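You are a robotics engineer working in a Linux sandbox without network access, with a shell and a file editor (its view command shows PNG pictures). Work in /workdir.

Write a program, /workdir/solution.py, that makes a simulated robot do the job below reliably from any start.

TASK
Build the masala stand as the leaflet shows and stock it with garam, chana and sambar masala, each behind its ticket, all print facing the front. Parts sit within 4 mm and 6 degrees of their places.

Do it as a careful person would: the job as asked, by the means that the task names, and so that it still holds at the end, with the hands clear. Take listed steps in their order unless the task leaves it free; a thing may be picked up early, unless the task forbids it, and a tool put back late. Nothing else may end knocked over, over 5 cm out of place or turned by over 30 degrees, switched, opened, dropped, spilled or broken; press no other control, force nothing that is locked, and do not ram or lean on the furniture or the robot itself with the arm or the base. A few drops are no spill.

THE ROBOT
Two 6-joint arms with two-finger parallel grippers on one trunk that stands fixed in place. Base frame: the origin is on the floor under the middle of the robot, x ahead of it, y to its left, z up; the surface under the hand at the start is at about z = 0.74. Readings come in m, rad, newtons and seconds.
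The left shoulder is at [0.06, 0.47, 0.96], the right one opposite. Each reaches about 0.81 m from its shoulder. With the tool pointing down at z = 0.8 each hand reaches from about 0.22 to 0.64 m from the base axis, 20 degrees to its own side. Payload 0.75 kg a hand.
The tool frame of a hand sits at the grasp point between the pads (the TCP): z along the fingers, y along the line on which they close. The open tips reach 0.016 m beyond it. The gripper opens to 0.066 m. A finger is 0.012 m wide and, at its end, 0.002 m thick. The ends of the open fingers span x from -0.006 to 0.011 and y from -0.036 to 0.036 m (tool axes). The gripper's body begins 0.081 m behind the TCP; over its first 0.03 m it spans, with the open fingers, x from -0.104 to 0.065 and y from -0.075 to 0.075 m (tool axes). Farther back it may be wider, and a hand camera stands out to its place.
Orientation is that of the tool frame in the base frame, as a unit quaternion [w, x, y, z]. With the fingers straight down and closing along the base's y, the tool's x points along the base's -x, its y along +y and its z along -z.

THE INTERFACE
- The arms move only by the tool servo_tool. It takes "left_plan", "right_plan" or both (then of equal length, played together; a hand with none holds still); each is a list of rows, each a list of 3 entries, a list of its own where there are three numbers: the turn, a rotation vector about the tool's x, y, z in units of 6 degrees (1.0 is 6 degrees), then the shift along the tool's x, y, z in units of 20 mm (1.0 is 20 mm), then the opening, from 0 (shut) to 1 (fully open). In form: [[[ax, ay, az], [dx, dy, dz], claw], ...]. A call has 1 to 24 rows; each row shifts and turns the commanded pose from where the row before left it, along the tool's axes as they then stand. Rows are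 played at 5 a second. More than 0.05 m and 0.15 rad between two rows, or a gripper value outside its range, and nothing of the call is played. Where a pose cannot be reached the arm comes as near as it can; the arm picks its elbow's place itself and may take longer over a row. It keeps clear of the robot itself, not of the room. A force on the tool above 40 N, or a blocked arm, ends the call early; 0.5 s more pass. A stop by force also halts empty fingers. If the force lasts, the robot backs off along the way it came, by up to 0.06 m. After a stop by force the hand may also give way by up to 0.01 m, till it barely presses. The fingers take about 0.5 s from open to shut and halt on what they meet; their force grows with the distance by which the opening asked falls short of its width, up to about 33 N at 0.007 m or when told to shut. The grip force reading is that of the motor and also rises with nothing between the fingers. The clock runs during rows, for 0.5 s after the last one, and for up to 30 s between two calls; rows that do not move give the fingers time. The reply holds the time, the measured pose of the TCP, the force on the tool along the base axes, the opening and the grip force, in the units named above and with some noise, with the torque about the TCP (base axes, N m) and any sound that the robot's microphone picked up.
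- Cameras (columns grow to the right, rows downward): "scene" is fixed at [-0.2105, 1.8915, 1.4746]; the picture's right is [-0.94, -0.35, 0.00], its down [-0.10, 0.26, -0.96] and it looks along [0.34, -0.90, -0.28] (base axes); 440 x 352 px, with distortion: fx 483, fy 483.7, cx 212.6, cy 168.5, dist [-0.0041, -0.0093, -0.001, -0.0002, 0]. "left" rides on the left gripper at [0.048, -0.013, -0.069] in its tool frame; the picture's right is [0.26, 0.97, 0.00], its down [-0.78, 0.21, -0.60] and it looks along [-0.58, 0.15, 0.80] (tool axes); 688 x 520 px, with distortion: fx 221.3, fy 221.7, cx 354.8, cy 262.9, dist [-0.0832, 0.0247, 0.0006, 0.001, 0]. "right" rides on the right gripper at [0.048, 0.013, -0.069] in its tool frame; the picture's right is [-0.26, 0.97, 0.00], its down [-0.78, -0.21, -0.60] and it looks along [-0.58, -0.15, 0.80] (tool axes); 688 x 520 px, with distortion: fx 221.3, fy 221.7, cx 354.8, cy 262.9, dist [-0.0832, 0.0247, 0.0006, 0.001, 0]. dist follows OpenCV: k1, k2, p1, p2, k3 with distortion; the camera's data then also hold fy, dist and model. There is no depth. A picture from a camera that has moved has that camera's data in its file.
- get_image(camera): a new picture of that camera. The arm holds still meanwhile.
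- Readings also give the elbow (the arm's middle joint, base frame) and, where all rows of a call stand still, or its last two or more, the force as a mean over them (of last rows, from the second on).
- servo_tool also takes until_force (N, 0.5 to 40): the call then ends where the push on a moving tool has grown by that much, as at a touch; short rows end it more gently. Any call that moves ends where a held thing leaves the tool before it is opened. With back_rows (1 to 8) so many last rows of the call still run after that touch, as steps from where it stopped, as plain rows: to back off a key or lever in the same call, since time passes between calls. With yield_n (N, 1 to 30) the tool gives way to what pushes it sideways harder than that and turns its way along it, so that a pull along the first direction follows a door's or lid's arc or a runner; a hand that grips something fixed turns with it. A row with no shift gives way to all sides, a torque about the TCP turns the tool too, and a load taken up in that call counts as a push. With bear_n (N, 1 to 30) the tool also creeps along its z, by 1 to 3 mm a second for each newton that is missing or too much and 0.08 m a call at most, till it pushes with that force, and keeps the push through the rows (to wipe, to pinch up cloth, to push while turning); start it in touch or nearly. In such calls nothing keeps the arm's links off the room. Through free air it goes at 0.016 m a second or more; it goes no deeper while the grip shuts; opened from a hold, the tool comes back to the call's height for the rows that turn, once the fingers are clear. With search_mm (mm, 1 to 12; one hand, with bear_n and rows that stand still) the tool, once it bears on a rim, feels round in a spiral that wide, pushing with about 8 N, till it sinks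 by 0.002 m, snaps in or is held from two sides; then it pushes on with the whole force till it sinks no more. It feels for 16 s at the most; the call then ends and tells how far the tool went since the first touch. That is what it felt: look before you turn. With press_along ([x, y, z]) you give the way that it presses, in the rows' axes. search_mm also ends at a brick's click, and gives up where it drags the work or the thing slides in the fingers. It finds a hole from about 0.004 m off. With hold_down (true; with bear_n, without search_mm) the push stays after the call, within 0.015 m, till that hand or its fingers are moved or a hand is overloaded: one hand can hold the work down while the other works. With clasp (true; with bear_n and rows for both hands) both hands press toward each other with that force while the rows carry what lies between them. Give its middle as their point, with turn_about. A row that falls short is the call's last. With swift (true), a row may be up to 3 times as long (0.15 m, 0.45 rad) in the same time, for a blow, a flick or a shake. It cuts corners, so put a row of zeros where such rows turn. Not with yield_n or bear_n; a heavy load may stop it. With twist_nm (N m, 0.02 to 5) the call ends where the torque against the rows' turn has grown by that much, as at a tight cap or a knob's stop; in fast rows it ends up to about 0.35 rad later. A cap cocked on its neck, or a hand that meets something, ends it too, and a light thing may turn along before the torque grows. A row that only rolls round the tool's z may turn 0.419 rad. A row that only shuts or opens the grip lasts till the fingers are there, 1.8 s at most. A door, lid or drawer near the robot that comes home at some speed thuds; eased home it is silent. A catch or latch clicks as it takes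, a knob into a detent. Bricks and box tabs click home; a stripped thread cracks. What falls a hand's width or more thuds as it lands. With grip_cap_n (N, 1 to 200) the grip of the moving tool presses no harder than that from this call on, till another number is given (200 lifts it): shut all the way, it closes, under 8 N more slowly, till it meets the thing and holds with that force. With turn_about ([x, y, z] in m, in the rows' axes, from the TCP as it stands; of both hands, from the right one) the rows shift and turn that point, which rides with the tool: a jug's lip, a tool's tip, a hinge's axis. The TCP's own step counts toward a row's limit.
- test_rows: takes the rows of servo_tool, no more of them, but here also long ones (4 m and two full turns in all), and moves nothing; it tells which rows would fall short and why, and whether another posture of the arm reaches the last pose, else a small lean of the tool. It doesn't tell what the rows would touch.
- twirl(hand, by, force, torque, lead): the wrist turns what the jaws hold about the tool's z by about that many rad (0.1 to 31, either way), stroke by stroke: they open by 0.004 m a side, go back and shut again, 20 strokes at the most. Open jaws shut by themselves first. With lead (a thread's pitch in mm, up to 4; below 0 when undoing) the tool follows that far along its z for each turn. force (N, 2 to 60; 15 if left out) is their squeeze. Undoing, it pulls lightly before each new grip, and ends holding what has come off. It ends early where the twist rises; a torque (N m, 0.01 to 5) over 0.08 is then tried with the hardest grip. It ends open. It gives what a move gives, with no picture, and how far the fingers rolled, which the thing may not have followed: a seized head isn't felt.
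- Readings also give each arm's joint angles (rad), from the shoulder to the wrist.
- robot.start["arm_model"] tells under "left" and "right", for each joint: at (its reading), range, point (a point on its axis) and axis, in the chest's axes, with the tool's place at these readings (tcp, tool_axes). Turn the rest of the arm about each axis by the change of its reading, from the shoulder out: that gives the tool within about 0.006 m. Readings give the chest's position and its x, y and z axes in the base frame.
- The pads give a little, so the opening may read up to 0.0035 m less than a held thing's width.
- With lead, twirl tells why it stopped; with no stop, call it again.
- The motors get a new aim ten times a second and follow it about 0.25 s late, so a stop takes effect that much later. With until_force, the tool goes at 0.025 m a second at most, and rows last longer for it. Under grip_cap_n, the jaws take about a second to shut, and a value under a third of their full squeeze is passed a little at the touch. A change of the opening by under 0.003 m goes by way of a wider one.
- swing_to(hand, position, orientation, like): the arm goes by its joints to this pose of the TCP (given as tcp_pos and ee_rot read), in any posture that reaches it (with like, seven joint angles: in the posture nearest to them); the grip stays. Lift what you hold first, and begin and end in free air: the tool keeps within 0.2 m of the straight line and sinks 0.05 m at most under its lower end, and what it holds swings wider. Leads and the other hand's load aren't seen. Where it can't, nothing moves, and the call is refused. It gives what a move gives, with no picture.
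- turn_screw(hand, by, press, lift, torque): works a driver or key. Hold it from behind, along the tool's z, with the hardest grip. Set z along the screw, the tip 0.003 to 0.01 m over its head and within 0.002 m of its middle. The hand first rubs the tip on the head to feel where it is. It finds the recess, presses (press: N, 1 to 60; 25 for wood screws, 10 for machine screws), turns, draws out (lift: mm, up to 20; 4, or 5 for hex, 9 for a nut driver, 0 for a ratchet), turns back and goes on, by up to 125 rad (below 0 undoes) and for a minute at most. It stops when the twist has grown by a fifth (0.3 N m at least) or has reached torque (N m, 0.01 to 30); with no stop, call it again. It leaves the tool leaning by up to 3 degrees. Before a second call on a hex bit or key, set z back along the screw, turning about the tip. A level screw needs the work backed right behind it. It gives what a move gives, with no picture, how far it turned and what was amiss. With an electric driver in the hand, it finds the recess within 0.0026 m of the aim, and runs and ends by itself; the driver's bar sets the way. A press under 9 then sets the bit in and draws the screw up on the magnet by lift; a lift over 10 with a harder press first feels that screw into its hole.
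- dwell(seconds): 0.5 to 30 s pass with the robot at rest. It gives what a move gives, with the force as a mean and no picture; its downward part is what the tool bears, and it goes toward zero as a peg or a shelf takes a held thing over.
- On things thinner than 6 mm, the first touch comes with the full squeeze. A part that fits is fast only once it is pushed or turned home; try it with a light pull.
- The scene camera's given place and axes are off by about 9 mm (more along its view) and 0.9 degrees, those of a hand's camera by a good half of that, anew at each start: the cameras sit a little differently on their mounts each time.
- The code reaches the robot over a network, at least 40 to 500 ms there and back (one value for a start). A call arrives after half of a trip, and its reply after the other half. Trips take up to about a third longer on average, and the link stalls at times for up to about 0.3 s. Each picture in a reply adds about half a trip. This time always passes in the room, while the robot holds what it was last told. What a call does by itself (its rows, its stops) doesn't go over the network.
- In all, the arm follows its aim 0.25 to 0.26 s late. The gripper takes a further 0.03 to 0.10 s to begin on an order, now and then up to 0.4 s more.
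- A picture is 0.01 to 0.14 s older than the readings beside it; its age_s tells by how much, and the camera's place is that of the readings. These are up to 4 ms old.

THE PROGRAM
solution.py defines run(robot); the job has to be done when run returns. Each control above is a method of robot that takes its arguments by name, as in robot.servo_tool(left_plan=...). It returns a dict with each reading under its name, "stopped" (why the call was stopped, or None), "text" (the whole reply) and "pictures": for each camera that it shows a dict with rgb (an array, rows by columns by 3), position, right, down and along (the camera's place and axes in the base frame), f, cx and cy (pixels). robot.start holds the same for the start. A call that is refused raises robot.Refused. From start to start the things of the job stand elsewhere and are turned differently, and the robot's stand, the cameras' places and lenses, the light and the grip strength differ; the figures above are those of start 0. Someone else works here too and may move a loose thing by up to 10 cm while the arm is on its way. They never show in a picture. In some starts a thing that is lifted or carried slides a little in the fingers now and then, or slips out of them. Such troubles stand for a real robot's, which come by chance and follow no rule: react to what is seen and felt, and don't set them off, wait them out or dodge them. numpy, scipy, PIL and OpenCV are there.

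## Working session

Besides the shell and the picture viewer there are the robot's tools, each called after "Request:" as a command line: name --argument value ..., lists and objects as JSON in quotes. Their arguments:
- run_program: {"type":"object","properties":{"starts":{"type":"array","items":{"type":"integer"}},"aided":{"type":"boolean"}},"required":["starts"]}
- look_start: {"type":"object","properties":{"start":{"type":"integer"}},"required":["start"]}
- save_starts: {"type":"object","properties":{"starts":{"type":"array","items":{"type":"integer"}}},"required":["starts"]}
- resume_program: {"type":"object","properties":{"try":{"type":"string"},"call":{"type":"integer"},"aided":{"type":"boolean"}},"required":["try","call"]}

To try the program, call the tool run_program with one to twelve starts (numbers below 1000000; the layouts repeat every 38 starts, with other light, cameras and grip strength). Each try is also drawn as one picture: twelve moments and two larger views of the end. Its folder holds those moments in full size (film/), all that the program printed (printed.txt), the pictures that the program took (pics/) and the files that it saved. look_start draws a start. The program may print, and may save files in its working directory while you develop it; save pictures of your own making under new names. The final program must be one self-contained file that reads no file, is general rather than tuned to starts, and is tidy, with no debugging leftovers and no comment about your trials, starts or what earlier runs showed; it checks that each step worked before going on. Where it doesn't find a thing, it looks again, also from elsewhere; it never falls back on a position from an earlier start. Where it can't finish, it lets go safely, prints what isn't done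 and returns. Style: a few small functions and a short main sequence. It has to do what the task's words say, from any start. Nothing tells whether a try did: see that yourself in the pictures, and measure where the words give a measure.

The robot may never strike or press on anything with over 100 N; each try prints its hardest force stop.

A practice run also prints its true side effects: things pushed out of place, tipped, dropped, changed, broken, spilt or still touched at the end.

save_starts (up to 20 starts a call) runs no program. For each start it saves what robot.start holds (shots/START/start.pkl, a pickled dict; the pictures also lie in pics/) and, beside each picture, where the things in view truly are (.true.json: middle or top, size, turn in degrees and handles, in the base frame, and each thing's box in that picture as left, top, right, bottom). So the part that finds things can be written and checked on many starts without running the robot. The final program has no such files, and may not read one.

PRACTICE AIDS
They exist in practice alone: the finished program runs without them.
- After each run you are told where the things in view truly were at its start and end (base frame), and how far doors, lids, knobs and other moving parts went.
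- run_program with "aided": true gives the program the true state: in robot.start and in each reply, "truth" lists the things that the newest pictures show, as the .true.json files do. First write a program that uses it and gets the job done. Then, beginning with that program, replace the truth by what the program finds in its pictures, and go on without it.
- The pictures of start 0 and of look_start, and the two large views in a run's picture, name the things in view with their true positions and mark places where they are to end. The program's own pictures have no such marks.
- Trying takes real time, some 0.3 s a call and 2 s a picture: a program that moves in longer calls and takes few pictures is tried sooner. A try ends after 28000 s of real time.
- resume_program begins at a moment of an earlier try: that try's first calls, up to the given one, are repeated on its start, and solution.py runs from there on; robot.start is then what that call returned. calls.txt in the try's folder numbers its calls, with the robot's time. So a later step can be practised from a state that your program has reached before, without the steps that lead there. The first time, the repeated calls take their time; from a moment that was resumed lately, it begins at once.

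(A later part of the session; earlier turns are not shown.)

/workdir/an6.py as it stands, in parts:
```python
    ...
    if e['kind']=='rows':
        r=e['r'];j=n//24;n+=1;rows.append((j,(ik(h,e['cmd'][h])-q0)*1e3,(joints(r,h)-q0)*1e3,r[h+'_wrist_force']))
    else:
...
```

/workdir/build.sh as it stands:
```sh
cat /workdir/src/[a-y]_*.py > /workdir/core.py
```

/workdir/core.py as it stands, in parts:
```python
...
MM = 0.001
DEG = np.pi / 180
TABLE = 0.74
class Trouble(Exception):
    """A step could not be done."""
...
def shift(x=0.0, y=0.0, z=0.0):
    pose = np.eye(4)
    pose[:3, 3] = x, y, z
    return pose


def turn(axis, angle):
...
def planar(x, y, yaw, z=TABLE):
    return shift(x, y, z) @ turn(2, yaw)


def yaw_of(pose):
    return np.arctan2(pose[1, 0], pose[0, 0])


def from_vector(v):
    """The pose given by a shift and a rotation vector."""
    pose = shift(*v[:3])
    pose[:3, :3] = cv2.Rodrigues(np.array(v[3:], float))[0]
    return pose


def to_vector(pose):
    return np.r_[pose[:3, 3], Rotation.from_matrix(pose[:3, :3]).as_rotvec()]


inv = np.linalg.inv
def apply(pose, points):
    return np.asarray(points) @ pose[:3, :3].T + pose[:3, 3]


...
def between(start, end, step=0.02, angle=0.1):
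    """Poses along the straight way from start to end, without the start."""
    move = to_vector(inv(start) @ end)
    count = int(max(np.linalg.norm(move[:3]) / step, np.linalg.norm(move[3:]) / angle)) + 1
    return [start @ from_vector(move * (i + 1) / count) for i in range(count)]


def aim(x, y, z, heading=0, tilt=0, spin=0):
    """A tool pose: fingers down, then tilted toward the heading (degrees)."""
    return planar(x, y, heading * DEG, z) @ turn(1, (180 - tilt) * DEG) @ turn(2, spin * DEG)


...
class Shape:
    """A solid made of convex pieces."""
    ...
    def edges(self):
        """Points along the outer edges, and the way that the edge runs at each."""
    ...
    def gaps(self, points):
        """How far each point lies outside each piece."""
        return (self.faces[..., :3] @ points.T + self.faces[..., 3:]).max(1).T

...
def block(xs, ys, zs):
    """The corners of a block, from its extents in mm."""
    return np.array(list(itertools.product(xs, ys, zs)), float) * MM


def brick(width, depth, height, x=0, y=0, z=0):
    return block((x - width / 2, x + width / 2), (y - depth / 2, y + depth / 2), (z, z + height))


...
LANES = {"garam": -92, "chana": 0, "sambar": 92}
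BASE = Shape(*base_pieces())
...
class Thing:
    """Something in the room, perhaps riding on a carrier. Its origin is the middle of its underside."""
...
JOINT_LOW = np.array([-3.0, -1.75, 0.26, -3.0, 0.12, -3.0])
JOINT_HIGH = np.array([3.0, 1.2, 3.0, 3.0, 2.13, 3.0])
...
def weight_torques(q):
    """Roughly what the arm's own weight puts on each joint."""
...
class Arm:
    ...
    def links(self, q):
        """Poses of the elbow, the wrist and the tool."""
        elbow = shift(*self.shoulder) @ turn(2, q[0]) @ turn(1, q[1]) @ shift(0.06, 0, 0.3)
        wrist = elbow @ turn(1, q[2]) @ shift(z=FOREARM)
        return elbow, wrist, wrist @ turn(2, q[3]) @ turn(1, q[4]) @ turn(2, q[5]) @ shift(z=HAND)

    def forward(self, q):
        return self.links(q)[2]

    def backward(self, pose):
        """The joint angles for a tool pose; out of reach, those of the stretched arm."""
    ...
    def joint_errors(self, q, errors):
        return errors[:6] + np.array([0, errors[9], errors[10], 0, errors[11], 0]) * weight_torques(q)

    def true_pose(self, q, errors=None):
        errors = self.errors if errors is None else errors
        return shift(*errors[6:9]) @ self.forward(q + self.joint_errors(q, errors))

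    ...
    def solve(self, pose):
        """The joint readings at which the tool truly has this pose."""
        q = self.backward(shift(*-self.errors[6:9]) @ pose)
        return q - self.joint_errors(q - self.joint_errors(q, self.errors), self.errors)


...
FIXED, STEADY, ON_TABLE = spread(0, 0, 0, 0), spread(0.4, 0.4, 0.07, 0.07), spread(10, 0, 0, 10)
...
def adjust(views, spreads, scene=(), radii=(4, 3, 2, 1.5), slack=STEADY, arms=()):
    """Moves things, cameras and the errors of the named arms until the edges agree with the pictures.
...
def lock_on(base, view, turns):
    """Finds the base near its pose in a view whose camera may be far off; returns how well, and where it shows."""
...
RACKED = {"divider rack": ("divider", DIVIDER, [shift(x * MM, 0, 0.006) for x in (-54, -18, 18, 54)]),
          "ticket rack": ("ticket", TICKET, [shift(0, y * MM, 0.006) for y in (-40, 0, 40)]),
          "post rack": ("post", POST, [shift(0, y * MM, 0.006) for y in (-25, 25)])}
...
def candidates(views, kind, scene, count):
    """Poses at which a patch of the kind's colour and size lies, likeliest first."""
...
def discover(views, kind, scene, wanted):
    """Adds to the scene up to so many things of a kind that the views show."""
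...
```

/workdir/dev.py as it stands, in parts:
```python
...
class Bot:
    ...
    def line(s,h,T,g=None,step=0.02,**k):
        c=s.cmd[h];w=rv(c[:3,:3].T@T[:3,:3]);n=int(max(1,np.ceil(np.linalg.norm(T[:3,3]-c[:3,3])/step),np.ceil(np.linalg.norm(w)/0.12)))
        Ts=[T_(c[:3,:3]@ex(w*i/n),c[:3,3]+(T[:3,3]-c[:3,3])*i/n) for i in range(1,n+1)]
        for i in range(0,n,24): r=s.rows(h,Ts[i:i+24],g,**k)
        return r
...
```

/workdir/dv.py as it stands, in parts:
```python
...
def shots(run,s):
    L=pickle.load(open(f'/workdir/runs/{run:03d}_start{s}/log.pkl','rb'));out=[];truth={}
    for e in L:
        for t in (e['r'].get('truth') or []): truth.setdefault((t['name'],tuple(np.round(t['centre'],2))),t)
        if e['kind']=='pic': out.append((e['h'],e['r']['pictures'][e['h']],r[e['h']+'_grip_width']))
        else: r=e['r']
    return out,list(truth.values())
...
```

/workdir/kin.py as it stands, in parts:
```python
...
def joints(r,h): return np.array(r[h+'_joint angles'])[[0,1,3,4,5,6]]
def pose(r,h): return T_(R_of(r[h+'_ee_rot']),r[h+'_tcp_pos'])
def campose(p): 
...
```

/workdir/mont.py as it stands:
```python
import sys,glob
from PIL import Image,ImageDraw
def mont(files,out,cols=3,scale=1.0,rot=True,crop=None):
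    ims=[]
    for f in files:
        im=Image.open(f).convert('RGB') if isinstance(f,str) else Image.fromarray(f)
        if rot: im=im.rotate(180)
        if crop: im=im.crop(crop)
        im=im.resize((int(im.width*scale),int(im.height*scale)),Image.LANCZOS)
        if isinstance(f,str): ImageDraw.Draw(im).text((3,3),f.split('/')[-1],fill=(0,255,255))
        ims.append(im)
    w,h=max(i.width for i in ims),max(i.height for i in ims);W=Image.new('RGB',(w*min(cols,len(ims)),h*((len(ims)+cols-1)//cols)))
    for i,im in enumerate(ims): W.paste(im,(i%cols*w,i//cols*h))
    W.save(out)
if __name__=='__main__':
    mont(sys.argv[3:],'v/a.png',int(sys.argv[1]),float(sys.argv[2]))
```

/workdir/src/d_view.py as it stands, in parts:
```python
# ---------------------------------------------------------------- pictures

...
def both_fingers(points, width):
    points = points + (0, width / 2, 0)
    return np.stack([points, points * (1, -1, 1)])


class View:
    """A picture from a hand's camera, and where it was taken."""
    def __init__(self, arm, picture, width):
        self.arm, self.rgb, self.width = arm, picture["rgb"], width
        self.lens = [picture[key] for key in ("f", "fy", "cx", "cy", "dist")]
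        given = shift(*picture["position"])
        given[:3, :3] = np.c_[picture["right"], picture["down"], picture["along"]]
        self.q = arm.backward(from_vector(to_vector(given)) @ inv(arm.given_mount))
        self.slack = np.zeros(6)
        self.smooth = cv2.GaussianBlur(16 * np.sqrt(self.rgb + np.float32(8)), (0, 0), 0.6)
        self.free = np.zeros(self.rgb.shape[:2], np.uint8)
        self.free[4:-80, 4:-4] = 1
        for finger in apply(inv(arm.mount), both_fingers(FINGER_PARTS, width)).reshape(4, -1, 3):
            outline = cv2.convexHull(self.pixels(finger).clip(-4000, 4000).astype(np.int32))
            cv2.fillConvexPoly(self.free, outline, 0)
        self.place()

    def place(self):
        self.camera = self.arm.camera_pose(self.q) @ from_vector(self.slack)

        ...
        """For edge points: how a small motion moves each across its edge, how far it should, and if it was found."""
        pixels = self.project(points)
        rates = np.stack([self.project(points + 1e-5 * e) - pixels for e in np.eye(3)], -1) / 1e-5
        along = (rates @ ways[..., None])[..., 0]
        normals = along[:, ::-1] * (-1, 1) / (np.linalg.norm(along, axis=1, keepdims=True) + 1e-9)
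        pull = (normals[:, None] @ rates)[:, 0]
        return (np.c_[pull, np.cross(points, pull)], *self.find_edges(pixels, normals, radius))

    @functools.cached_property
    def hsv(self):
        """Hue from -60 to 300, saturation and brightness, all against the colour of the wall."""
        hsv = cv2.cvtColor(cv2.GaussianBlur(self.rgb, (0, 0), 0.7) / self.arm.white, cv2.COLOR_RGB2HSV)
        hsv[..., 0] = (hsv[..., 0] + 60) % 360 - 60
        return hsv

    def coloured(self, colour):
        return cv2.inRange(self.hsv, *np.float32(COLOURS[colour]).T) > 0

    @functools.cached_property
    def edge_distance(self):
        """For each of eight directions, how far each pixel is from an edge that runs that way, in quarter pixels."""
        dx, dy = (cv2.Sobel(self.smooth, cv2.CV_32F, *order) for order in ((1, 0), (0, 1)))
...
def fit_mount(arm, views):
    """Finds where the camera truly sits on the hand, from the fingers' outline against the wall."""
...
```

```bash
cd /workdir; sed -i '/print(kind, pose/d' src/f_find.py; cat > src/g_hand.py <<'E'
# ---------------------------------------------------------------- moving a hand

FULL_WIDTH = 0.066
SAG = np.array([0, 3.35, 1.6, 0, 4, 0]) * 0.001
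FRICTION = np.array([3, 20, 7.5, 3.5, 5, 5.5]) * 0.001
FOREARM_SHAPE = Shape(brick(80, 80, 330, z=-300))
FINGER = np.array([(-2, 0, 16), (8, 0, 16), (-2, 2.5, 16), (8, 2.5, 16), (-27, 6, -50), (29, 6, -50), (-27, 22, -50), (29, 22, -50),
                   (-20, 32, -42), (23, 32, -42), (-20, 7, -81), (20, 7, -81), (-20, 32, -81), (20, 32, -81)]) * MM


@functools.cache
def hand_shape(width_mm):
    body = [block((-27, 27), (-75, 75), (-115, -81)), block((-38, 38), (-42, 42), (-200, -115)),
            block((-105, -27), (-26, 26), (-150, -81)), block((27, 66), (-36, 36), (-125, -68))]
    return Shape(*both_fingers(FINGER, width_mm * MM), *body)


def bounds(shape, pose):
    middle, half = apply(pose, (shape.high + shape.low) / 2), np.abs(pose[:3, :3]) @ (shape.high - shape.low) / 2
    return middle - half, middle + half


def gap_from(points, shape, reach):
    points = points[((points > shape.low - reach) & (points < shape.high + reach)).all(1)]
    return shape.gaps(points).min(initial=reach)


class Obstacles:
    """Things as they stand now, ready for distance checks."""

    def __init__(self, things):
        self.solids = [(thing.shape, inv(thing.pose)) for thing in things]
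        self.low, self.high = np.swapaxes([bounds(thing.shape, thing.pose) for thing in things], 0, 1)

    def gap(self, solids, reach=0.03):
        """The least distance to the given shapes at their poses, up to reach; below zero where they overlap."""
        least = reach
        for shape, pose in solids:
            low, high = bounds(shape, pose)
            for k in np.flatnonzero(((low - least < self.high) & (high + least > self.low)).all(1)):
                other, back = self.solids[k]
                least = min(least, gap_from(apply(back @ pose, shape.edges[0][::2]), other, least),
                            gap_from(apply(inv(back @ pose), other.edges[0][::2]), shape, least))
                if least < 0:
                    return least
        return least


class Hand(Arm):
    """An arm that can be moved, with what it holds."""

    def __init__(self, robot, name, side):
        super().__init__(name, side)
        self.robot, self.opening, self.held = robot, FULL_WIDTH, None
        self.lead = np.array([-FRICTION, FRICTION])
        self.read(robot.start)
        self.order = self.forward(self.q)

    @property
    def pose(self):
        return self.true_pose(self.q)

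    def read(self, reply):
        pose = shift(*reply[self.name + "_tcp_pos"])
        pose[:3, :3] = Rotation.from_quat(np.roll(reply[self.name + "_ee_rot"], -1)).as_matrix()
        self.q, self.width = self.backward(pose), reply[self.name + "_grip_width"]
        self.force = np.array(reply[self.name + "_wrist_force"])

    def look(self):
        view = View(self, self.robot.get_image(camera=self.name)["pictures"][self.name], self.width)
        self.q = view.q
        return view

    def within_limits(self, q):
        return (q > JOINT_LOW).all() and (q < JOINT_HIGH).all()

    def solids(self, q, width, load=None):
        """The shapes of the hand, its forearm and its load, with their poses at these joint readings."""
        _, wrist, tool = shift(*self.errors[6:9]) @ self.links(q + self.joint_errors(q, self.errors))
        return [(hand_shape(2 * round(width / MM / 2)), tool), (FOREARM_SHAPE, wrist)] + ([(load[0], tool @ load[1])] if load else [])

    def body(self):
        return [Thing("hand", shape, pose) for shape, pose in self.solids(self.q, self.width)]

    def send(self, orders, **options):
        """Plays joint orders as rows; returns why it stopped early, or None."""
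        poses = [self.order]
        for q in orders:
            poses += between(poses[-1], self.forward(q), 0.045, 0.14)
        steps = [to_vector(inv(a) @ b) for a, b in zip(poses, poses[1:])]
        rows = [[(s[3:] / (6 * DEG)).tolist(), (s[:3] / 0.02).tolist(), self.opening / FULL_WIDTH] for s in steps]
        for first in range(0, len(rows), 24):
            reply = self.robot.servo_tool(**{self.name + "_plan": rows[first:first + 24]}, **options)
            self.read(reply)
            if reply["stopped"]:
                self.order = self.forward(self.q)
                return reply["stopped"]
        self.order = poses[-1]

    def order_for(self, q, way):
        """The order that brings each joint to q against its weight and, moving that way, its friction."""
        return q - SAG * weight_torques(q) + self.lead.mean(0) + way * (self.lead[1] - self.lead[0]) / 2

    def follow(self, path, free=True, **options):
        """Moves through joint readings; in free air it learns how far the joints trail, and eases off at the end."""
        ways = np.diff([self.q, *path], axis=0)
        ways = np.sign(ways) * (np.abs(ways) > 1e-4 + 0.0005 * (len(path) == 1))
        orders = [self.order_for(q, way) for q, way in zip(path, ways)]
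        stopped = self.send(orders + [orders[-1]] * 2 + [self.order_for(path[-1], 0)] * free, **options)
        if free and not stopped:
            self.lead += 0.6 * (path[-1] - self.q).clip(-0.01, 0.01) * [ways[-1] < 0, ways[-1] > 0]
        return stopped

    def glide(self, goal, step=0.015, **options):
        """Moves the tool along a straight line."""
        return self.follow([self.solve(pose) for pose in between(self.pose, goal, step)], **options)

    def grip(self, opening, **options):
        self.opening = opening
        return self.send([self.backward(self.order)] * 3, **options)

    def steps_to(self, start, end, length):
        """Joint readings on the even way from start to end, about so far apart at the tool."""
        count = int(np.abs(end - start) @ (0.6, 0.6, 0.45, 0.25, 0.3, 0.25) / length / 1.5) + 1
        return list(start + np.outer(np.arange(1, count + 1) / count, end - start))

    def route(self, goal, obstacles):
        """A way through the joints from here to the goal that keeps clear of the obstacles."""
        load = self.held and (self.held.shape, self.held.local)
        gap = lambda q: obstacles.gap(self.solids(q, self.width, load))
        room = gap(self.q), gap(goal)

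        def clear(path):
            for k in np.random.permutation(len(path)):
                least = min(0.025, room[0] - 0.002 + 0.002 * k, room[1] - 0.002 + 0.002 * (len(path) - 1 - k))
                if gap(path[k]) < least or not self.within_limits(path[k]):
                    return False
            return True

        def raised(q, size):
            pose = self.true_pose(q)
            inward = (self.shoulder - pose[:3, 3]) * (1, 1, 0)
            return self.solve(shift(*size * (np.random.rand() * 1.5 * inward + np.random.randn(3) * 0.3 + (0, 0, 1))) @ pose)

        for attempt in range(300):
            size = min(0.02 * attempt, 0.3) * np.random.rand(3)
            stops = [self.q, raised(self.q, size[0]), raised((self.q + goal) / 2, size.mean() + size[2] / 2), raised(goal, size[1]), goal]
            stops = stops if attempt else [self.q, goal]
            if clear([q for a, b in zip(stops, stops[1:]) for q in self.steps_to(a, b, 0.015)]):
                return [q for a, b in zip(stops, stops[1:]) for q in self.steps_to(a, b, 0.04)]
        raise Trouble(f"the {self.name} hand finds no clear way")


E
cat > src/h_room.py <<'E'
# ---------------------------------------------------------------- the room and looking at it

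WALL_VIEW = 0.55, 0.3, 1.2, 0, 65
REST = 0.30, 0.58, 1.15, 0, 0
SURVEY = [(0.30, 0.10, 1.06, 0, 0), (0.40, 0.16, 1.06, 75, 0), (0.47, 0.18, 1.06, -15, 10), (0.56, 0.36, 1.08, 0, 12),
          (0.54, 0.62, 1.08, -50, 5), (0.42, 0.44, 1.08, 0, -5), (0.30, 0.40, 1.08, 0, -5)]


class Room:
    """Both hands and everything that has been found."""

    def __init__(self, robot):
        self.hands = [Hand(robot, "left", 1), Hand(robot, "right", -1)]
        self.things = []
        self.table = (0.2, 1.0), (-0.9, 0.9)
        self.fixtures = [Thing("table", Shape(brick(900, 1900, 40, x=600, z=-40)), shift(z=TABLE))]

    def named(self, *names):
        return [thing for thing in self.things if thing.name in names]

    def other(self, hand):
        return self.hands[hand is self.hands[0]]

    def obstacles(self, hand, without=(), alone=False):
        """All that a hand must keep clear of; alone, without the other arm."""
        things = [thing for thing in self.things if thing.carrier is not hand and thing not in without]
        return Obstacles(self.fixtures + things + ([] if alone else self.other(hand).body()))

    def travel(self, hand, q):
        """Takes a hand to these joint readings, after moving the other one out of its way."""
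        other = self.other(hand)
        load = hand.held and (hand.held.shape, hand.held.local)
        near = Obstacles(other.body())
        if not other.held and min(near.gap(hand.solids(step, hand.width, load), 0.06) for step in hand.steps_to(hand.q, q, 0.05)) < 0.06:
            self.rest(other)
        return hand.follow(hand.route(q, self.obstacles(hand)))

    def stance(self, hand, x, y, z, heading, tilt):
        return hand.solve(aim(x, y * hand.side, z, heading * hand.side, tilt))

    def rest(self, hand):
        hand.follow(hand.route(self.stance(hand, *REST), self.obstacles(hand)))


def viewpoint(hand, point, bearing, slope, distance, roll):
    """Joint readings at which the camera sees the point in the clear part of its picture, or None.

    It looks along the bearing (from the shoulder's), so far from straight down and rolled about its line of sight."""
    bearing += np.arctan2(*(point - hand.shoulder)[1::-1]) / DEG
    pose = aim(*point, bearing, slope, roll) @ shift(z=-distance) @ turn(1, 12 * DEG) @ shift(*-hand.mount[:3, 3])
    q = hand.solve(pose)
    return q if hand.within_limits(q) else None


def calibrate_cameras(room):
    """Sees the fingers against the wall, to learn where each camera sits and what white is to it."""
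    for hand in room.hands[::-1]:
        for lift in (0, 0.06, -0.04):
            room.travel(hand, room.stance(hand, *np.add(WALL_VIEW, (0, 0, lift, 0, 200 * abs(lift)))))
            views = []
            for opening in (FULL_WIDTH, 0.02):
                hand.grip(opening)
                views.append(hand.look())
            hand.mount, share = fit_mount(hand, views)
            if share > 0.7:
                break
        else:
            raise Trouble(f"the {hand.name} camera does not show the fingers")
        hand.white = np.float32(np.median(views[0].rgb[20:150].reshape(-1, 3), 0))
        hand.grip(0.002)


def base_views(room, hand, point):
    """Pictures of the base from differing postures of the arm."""
    views = []
    for bearing, steep, roll in ((0, 10, 0), (35, 20, 60), (-35, 20, -60), (0, 45, -30), (-20, 30, 90)):
        for slope, distance in ((steep + k * 5, 0.25 + k * 0.03) for k in range(9)):
            q = viewpoint(hand, point, bearing * hand.side, slope, distance, roll * hand.side)
            if q is not None and hand.true_pose(q)[2, 3] > 1.0:
                room.travel(hand, q)
                views.append(hand.look())
                break
    return views


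def calibrate_arms(room, views):
    """Finds the base, and from the way it shows in many pictures, the errors of both arms."""
    pose = next(candidates(views, "base", [], 1), None)
    if pose is None:
        raise Trouble("the base is not to be seen")
    base = Thing("base", BASE, pose)
    close = [view for hand in room.hands for view in base_views(room, hand, pose[:3, 3] + (0, 0, 0.04))]
    turns = np.array([-9, -6, -3, 0, 3, 6, 9]) * DEG
    _, shown = max((lock_on(base, view, np.r_[turns, turns + np.pi]) for view in close[::3]), key=lambda found: found[0])
    base.local = planar(*shown[:2, 3], yaw_of(shown))
    locked = []
    for view in close:
        share, shown = lock_on(base, view, turns)
        if share > 0.72:
            view.slack = to_vector(inv(view.camera) @ base.pose @ inv(shown) @ view.camera)
            view.place()
            locked.append(view)
    if any(sum(view.arm is hand for view in locked) < 2 for hand in room.hands):
        raise Trouble("the base could not be measured")
    adjust(locked, {base: ON_TABLE}, radii=(3, 3, 2, 2, 1.5), arms=room.hands)
    for view in views + close:
        view.place()
    room.things.append(base)
    return close


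def survey(room):
    """Looks over the whole table and lists what stands on it."""
    calibrate_cameras(room)
    views = []
    for hand in room.hands:
        for stance in SURVEY:
            room.travel(hand, room.stance(hand, *stance))
            views.append(hand.look())
    views += calibrate_arms(room, views)
    for kind, count in {"other": 2, **dict.fromkeys(LANES, 3), "sign": 1, "rail": 1, **dict.fromkeys(RACKED, 1)}.items():
        discover(views, kind, room.things, count)
    adjust(views, {thing: FIXED if thing.carrier else ON_TABLE for thing in room.things}, radii=(3, 2, 1.5), arms=room.hands)
    return views


E
cat > devrun.py <<'E'
"""dev wrapper: records every call, so that runs can be replayed offline"""
import pickle,time,numpy as np,traceback
np.set_printoptions(precision=1,suppress=True,linewidth=200)
class Rec:
    def __init__(s,robot): s._r=robot;s.start=robot.start;s.Refused=robot.Refused;s.log=[('start',{},robot.start)]
    def __getattr__(s,n):
        def call(**k):
            r=getattr(s._r,n)(**k);s.log.append((n,k,r));return r
        return call
    def truth(s): return next(r['truth'] for n,k,r in s.log[::-1] if r.get('truth'))
    def save(s,name='calls.pkl'): pickle.dump(s.log,open(name,'wb'))
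def dump(room,name,**more):
    rs=[h.robot for h in room.hands]
    for h in room.hands: h.robot=None
    for v in more.get('views',[]):
        for k in('edge_distance','hsv'): v.__dict__.pop(k,None)
    pickle.dump(dict(room=room,**more),open(name,'wb'))
    for h,r in zip(room.hands,rs): h.robot=r
def against(room,truth):
    """errors against truth after removing the planar gauge"""
    P=np.array([t['centre'][:2] for t in truth]);A=np.array([t.pose[:2,3] for t in room.things]);Q=A[np.linalg.norm(P[:,None]-A,axis=2).argmin(1)]
    p,q=P-P.mean(0),Q-Q.mean(0);a=np.arctan2((q[:,0]*p[:,1]-q[:,1]*p[:,0]).sum(),(p*q).sum());R=np.array([[np.cos(a),-np.sin(a)],[np.sin(a),np.cos(a)]])
    return 'gauge %s %.1f mrad, worst %.1f mm'%((P.mean(0)-Q.mean(0))*1e3,a*1e3,np.linalg.norm(q@R.T-p,axis=1).max()*1e3)
E
python3 - <<'E'
p='/workdir/src/d_view.py';s=open(p).read()
s=s.replace("        self.smooth = cv2.GaussianBlur(16 * np.sqrt(self.rgb + np.float32(8)), (0, 0), 0.6)\n","")
s=s.replace('''    @functools.cached_property
    def hsv''','''    @functools.cached_property
    def smooth(self):
        return cv2.GaussianBlur(16 * np.sqrt(self.rgb + np.float32(8)), (0, 0), 0.6)

    @functools.cached_property
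    def hsv''')
open(p,'w').write(s)
p='/workdir/devrun.py';s=open(p).read()
s=s.replace("('edge_distance','hsv')","('edge_distance','hsv','smooth')");open(p,'w').write(s)
E
cat > solution.py <<'E'
import sys,time; sys.path.insert(0,'/workdir')
from core import *
from devrun import *
def run(robot):
    robot=Rec(robot);room=Room(robot);t=time.time()
    try:
        views=survey(room);dump(room,'survey.pkl',views=views)
        print(len(views),len(room.things),against(room,robot.start['truth']),round(time.time()-t))
    except Exception: traceback.print_exc()
    robot.save()
E
sh build.sh; cat > fake.py <<'E'
from dv import *
class Fake:
    class Refused(Exception): pass
    def __init__(s,start=0):
        s.start=pickle.load(open(f'/workdir/shots/{start}/start.pkl','rb'));s.T={};s.w={'left':.066,'right':.066};s.rows=0
        for h in s.w:
            T=shift(*s.start[h+'_tcp_pos']);T[:3,:3]=Rotation.from_quat(np.roll(s.start[h+'_ee_rot'],-1)).as_matrix();s.T[h]=T
    def servo_tool(s,**k):
        for h in s.w:
            for a,d,g in k.get(h+'_plan',[]):
                assert np.linalg.norm(a)*6*DEG<=.15 and np.linalg.norm(d)*.02<=.05 and 0<=g<=1
                s.T[h]=s.T[h]@from_vector(np.r_[np.array(d)*.02,np.array(a)*6*DEG]);s.w[h]=g*.066;s.rows+=1
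        r={'stopped':None}
        for h in s.w: r.update({h+'_tcp_pos':s.T[h][:3,3],h+'_ee_rot':np.roll(Rotation.from_matrix(s.T[h][:3,:3]).as_quat(),1),h+'_grip_width':s.w[h],h+'_wrist_force':[0,0,0]})
        return r
if __name__=='__main__':
    r=Fake();room=Room(r)
    for h in room.hands[::-1]: room.travel(h,room.stance(h,*WALL_VIEW))
    for h in room.hands:
        for st in SURVEY:
            q=room.stance(h,*st);t=time.time();n=r.rows;room.travel(h,q);print(h.name,h.within_limits(q),q.round(2).tolist(),r.rows-n,round(time.time()-t,2))
    Hand.look=lambda s:print(s.name,s.pose[:3,3].round(2).tolist(),s.q.round(2).tolist(),r.rows)
    for p in ((.55,0,.78),(.72,-.24,.78)):
      for h in room.hands: base_views(room,h,np.array(p))
E
python3 fake.py
```

```text
left True [-1.0, 0.29, 1.19, 0.0, 1.67, -1.0] 23 0.01
left True [-0.74, 0.36, 1.07, 0.0, 1.71, -2.05] 21 0.01
left True [-0.64, 0.4, 1.02, 0.06, 1.56, -0.38] 23 0.01
left True [-0.24, 0.43, 0.92, 0.05, 1.59, -0.23] 10 0.0
left True [0.34, 0.58, 0.65, -0.09, 1.88, 1.18] 21 0.01
left True [-0.08, 0.07, 1.43, -0.01, 1.74, -0.08] 25 0.01
left True [-0.27, -0.3, 1.83, -0.02, 1.71, -0.27] 13 0.01
right True [1.0, 0.29, 1.19, -0.0, 1.67, 1.0] 23 0.01
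right True [0.74, 0.36, 1.07, -0.0, 1.71, 2.05] 21 0.01
right True [0.64, 0.4, 1.02, -0.06, 1.56, 0.38] 23 0.01
right True [0.24, 0.43, 0.92, -0.05, 1.59, 0.23] 10 0.0
right True [-0.34, 0.58, 0.65, 0.09, 1.88, -1.18] 21 0.01
right True [0.08, 0.07, 1.43, 0.01, 1.74, 0.08] 25 0.01
right True [0.27, -0.3, 1.83, 0.02, 1.71, 0.27] 13 0.01
left [0.47, 0.09, 1.06] [-0.74, 0.52, 0.87, -0.01, 1.43, 0.03] 338
left [0.42, -0.0, 1.02] [-1.08, 0.84, 0.48, 0.51, 1.64, 0.14] 355
left [0.55, 0.19, 1.01] [-0.32, 0.64, 0.89, -0.6, 1.48, 0.09] 377
right [0.47, -0.09, 1.06] [0.74, 0.52, 0.87, 0.01, 1.43, -0.03] 403
right [0.42, 0.0, 1.02] [1.08, 0.84, 0.48, -0.51, 1.64, -0.14] 420
right [0.55, -0.19, 1.01] [0.32, 0.64, 0.89, 0.6, 1.48, -0.09] 442
right [0.61, -0.29, 1.05] [0.31, 0.64, 0.67, 0.01, 1.51, -0.02] 450
right [0.56, -0.17, 1.02] [0.72, 0.75, 0.66, -0.59, 1.55, -0.03] 461
right [0.64, -0.41, 1.01] [-0.09, 0.75, 0.71, 0.6, 1.54, -0.03] 478
```

```bash
cd /workdir; ls src; python3 - <<'E'
p='/workdir/src/h_room.py';s=open(p).read()
a=s.index('    for bearing, steep, roll in');b=s.index('    return views\n\n\ndef calibrate_arms')
s=s[:a]+'''    for bearing, steep, roll in ((0, 10, 0), (30, 20, 60), (-30, 20, -60), (0, 45, -30), (-15, 30, 80)):
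        options = itertools.product(range(steep, 66, 5), np.arange(0.26, 0.62, 0.03))
        for slope, distance in sorted(options, key=lambda option: option[1] + option[0] * 0.004):
            q = viewpoint(hand, point, bearing * hand.side, slope, distance, roll * hand.side)
            if q is not None and hand.true_pose(q)[2, 3] > 1.0:
                room.travel(hand, q)
                views.append(hand.look())
                break
'''+s[b:]
open(p,'w').write(s)
E
sh build.sh; python3 fake.py | tail -20
```

```text
a_geometry.py
b_shapes.py
c_arm.py
d_view.py
e_fit.py
f_find.py
g_hand.py
h_room.py
right True [0.08, 0.07, 1.43, 0.01, 1.74, 0.08] 25 0.01
right True [0.27, -0.3, 1.83, 0.02, 1.71, 0.27] 13 0.01
left [0.49, 0.07, 1.01] [-0.74, 0.62, 0.84, -0.01, 1.35, 0.02] 340
left [0.41, 0.01, 1.02] [-1.08, 0.68, 0.75, 0.5, 1.5, 0.17] 352
left [0.55, 0.14, 1.02] [-0.46, 0.91, 0.3, -0.44, 1.76, -0.29] 375
left [0.43, 0.16, 1.01] [-0.63, 0.08, 1.77, -0.27, 0.72, -0.2] 406
left [0.46, 0.09, 1.03] [-0.79, 0.34, 1.31, 0.11, 0.97, 1.54] 427
right [0.49, -0.07, 1.01] [0.74, 0.62, 0.84, 0.01, 1.35, -0.02] 488
right [0.41, -0.01, 1.02] [1.08, 0.68, 0.75, -0.5, 1.5, -0.17] 500
right [0.55, -0.14, 1.02] [0.46, 0.91, 0.3, 0.44, 1.76, 0.29] 523
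right [0.43, -0.16, 1.01] [0.63, 0.08, 1.77, 0.27, 0.72, 0.2] 554
right [0.46, -0.09, 1.03] [0.79, 0.34, 1.31, -0.11, 0.97, -1.54] 575
left [0.54, -0.03, 1.02] [-0.8, 0.79, 0.66, -0.02, 0.93, 0.03] 648
left [0.55, -0.01, 1.01] [-0.73, 0.74, 0.8, -0.22, 0.84, -0.3] 656
left [0.58, -0.04, 1.01] [-0.77, 0.99, 0.35, -0.04, 0.94, 1.63] 676
right [0.64, -0.28, 1.01] [0.31, 0.75, 0.61, 0.01, 1.46, -0.02] 708
right [0.59, -0.19, 1.02] [0.64, 0.84, 0.47, -0.49, 1.61, -0.24] 768
right [0.65, -0.38, 1.01] [-0.01, 0.79, 0.61, 0.5, 1.55, 0.16] 785
right [0.54, -0.33, 1.01] [0.21, 0.14, 1.69, 0.26, 0.74, 0.22] 811
right [0.6, -0.28, 1.03] [0.36, 0.42, 1.19, -0.11, 1.01, -1.54] 833
```

```bash
cd /workdir && ls -la && ls src runs && wc -l src/*.py
```

```text
total 236
drwxr-xr-x  9 agent agent  4096 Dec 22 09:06 .
drwxr-xr-x 22 root  root   4096 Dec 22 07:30 ..
-rw-r--r--  1 agent agent   457 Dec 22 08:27 M0.pkl
drwxr-xr-x  2 agent agent  4096 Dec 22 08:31 __pycache__
-rw-r--r--  1 agent agent  1121 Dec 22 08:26 an6.py
-rw-r--r--  1 agent agent  1499 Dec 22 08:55 an9.py
-rw-r--r--  1 agent agent  2626 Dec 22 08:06 ba0.py
-rw-r--r--  1 agent agent  2117 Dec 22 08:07 base5.pkl
-rw-r--r--  1 agent agent  2117 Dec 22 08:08 base5b.pkl
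-rw-r--r--  1 agent agent  2117 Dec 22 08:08 base5c.pkl
-rw-r--r--  1 agent agent    47 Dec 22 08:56 build.sh
-rw-r--r--  1 agent agent  1280 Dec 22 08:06 c5.npy
-rw-r--r--  1 agent agent  2005 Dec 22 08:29 cal.py
-rw-r--r--  1 agent agent   324 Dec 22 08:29 cal15r.pkl
-rw-r--r--  1 agent agent 42470 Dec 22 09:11 core.py
-rw-r--r--  1 agent agent  1893 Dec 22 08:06 dev.py
-rw-r--r--  1 agent agent  1415 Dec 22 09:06 devrun.py
-rw-r--r--  1 agent agent  1969 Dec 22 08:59 dv.py
-rw-r--r--  1 agent agent  1414 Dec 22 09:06 fake.py
-rw-r--r--  1 agent agent   752 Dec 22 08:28 fing.pkl
-rw-r--r--  1 agent agent  2208 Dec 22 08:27 fing0.py
-rw-r--r--  1 agent agent  4078 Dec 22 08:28 fing1.py
-rw-r--r--  1 agent agent  2414 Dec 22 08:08 fitbase.py
-rw-r--r--  1 agent agent  1959 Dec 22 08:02 kin.py
-rw-r--r--  1 agent agent   593 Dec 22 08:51 lay.py
-rw-r--r--  1 agent agent   792 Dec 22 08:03 mont.py
-rw-r--r--  1 agent agent  2125 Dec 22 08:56 mounts.pkl
drwxr-xr-x  2 agent agent  4096 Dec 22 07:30 pics
drwxr-xr-x 14 agent agent  4096 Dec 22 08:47 runs
drwxr-xr-x 40 agent agent  4096 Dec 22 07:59 shots
-rw-r--r--  1 agent agent  6591 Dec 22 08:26 shp.py
-rw-r--r--  1 agent agent   387 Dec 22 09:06 solution.py
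drwxr-xr-x  2 agent agent  4096 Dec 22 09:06 src
drwxr-xr-x  3 agent agent  4096 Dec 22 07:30 start0
-rw-r--r--  1 agent agent   732 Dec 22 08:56 t1.py
-rw-r--r--  1 agent agent   631 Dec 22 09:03 t10.py
-rw-r--r--  1 agent agent  1178 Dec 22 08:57 t2.py
-rw-r--r--  1 agent agent  1022 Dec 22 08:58 t3.py
-rw-r--r--  1 agent agent   955 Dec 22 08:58 t4.py
-rw-r--r--  1 agent agent   164 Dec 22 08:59 t5.py
-rw-r--r--  1 agent agent   548 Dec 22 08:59 t6.py
-rw-r--r--  1 agent agent  1138 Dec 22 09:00 t7.py
-rw-r--r--  1 agent agent  1581 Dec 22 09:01 t8.py
-rw-r--r--  1 agent agent  2652 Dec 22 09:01 t9.py
-rw-r--r--  1 agent agent   748 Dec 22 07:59 tab.py
drwxr-xr-x  2 agent agent  4096 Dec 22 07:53 v
-rw-r--r--  1 agent agent  1096 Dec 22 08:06 vis.py
runs:
002_start1
004_start0
005_start15
006_start15
007_start15
008_start15
009_start0
009_start1
009_start11
009_start20
009_start3
009_start7

src:
a_geometry.py
b_shapes.py
c_arm.py
d_view.py
e_fit.py
f_find.py
g_hand.py
h_room.py
   79 src/a_geometry.py
  103 src/b_shapes.py
   67 src/c_arm.py
  160 src/d_view.py
  101 src/e_fit.py
   89 src/f_find.py
  153 src/g_hand.py
  127 src/h_room.py
  879 total
```

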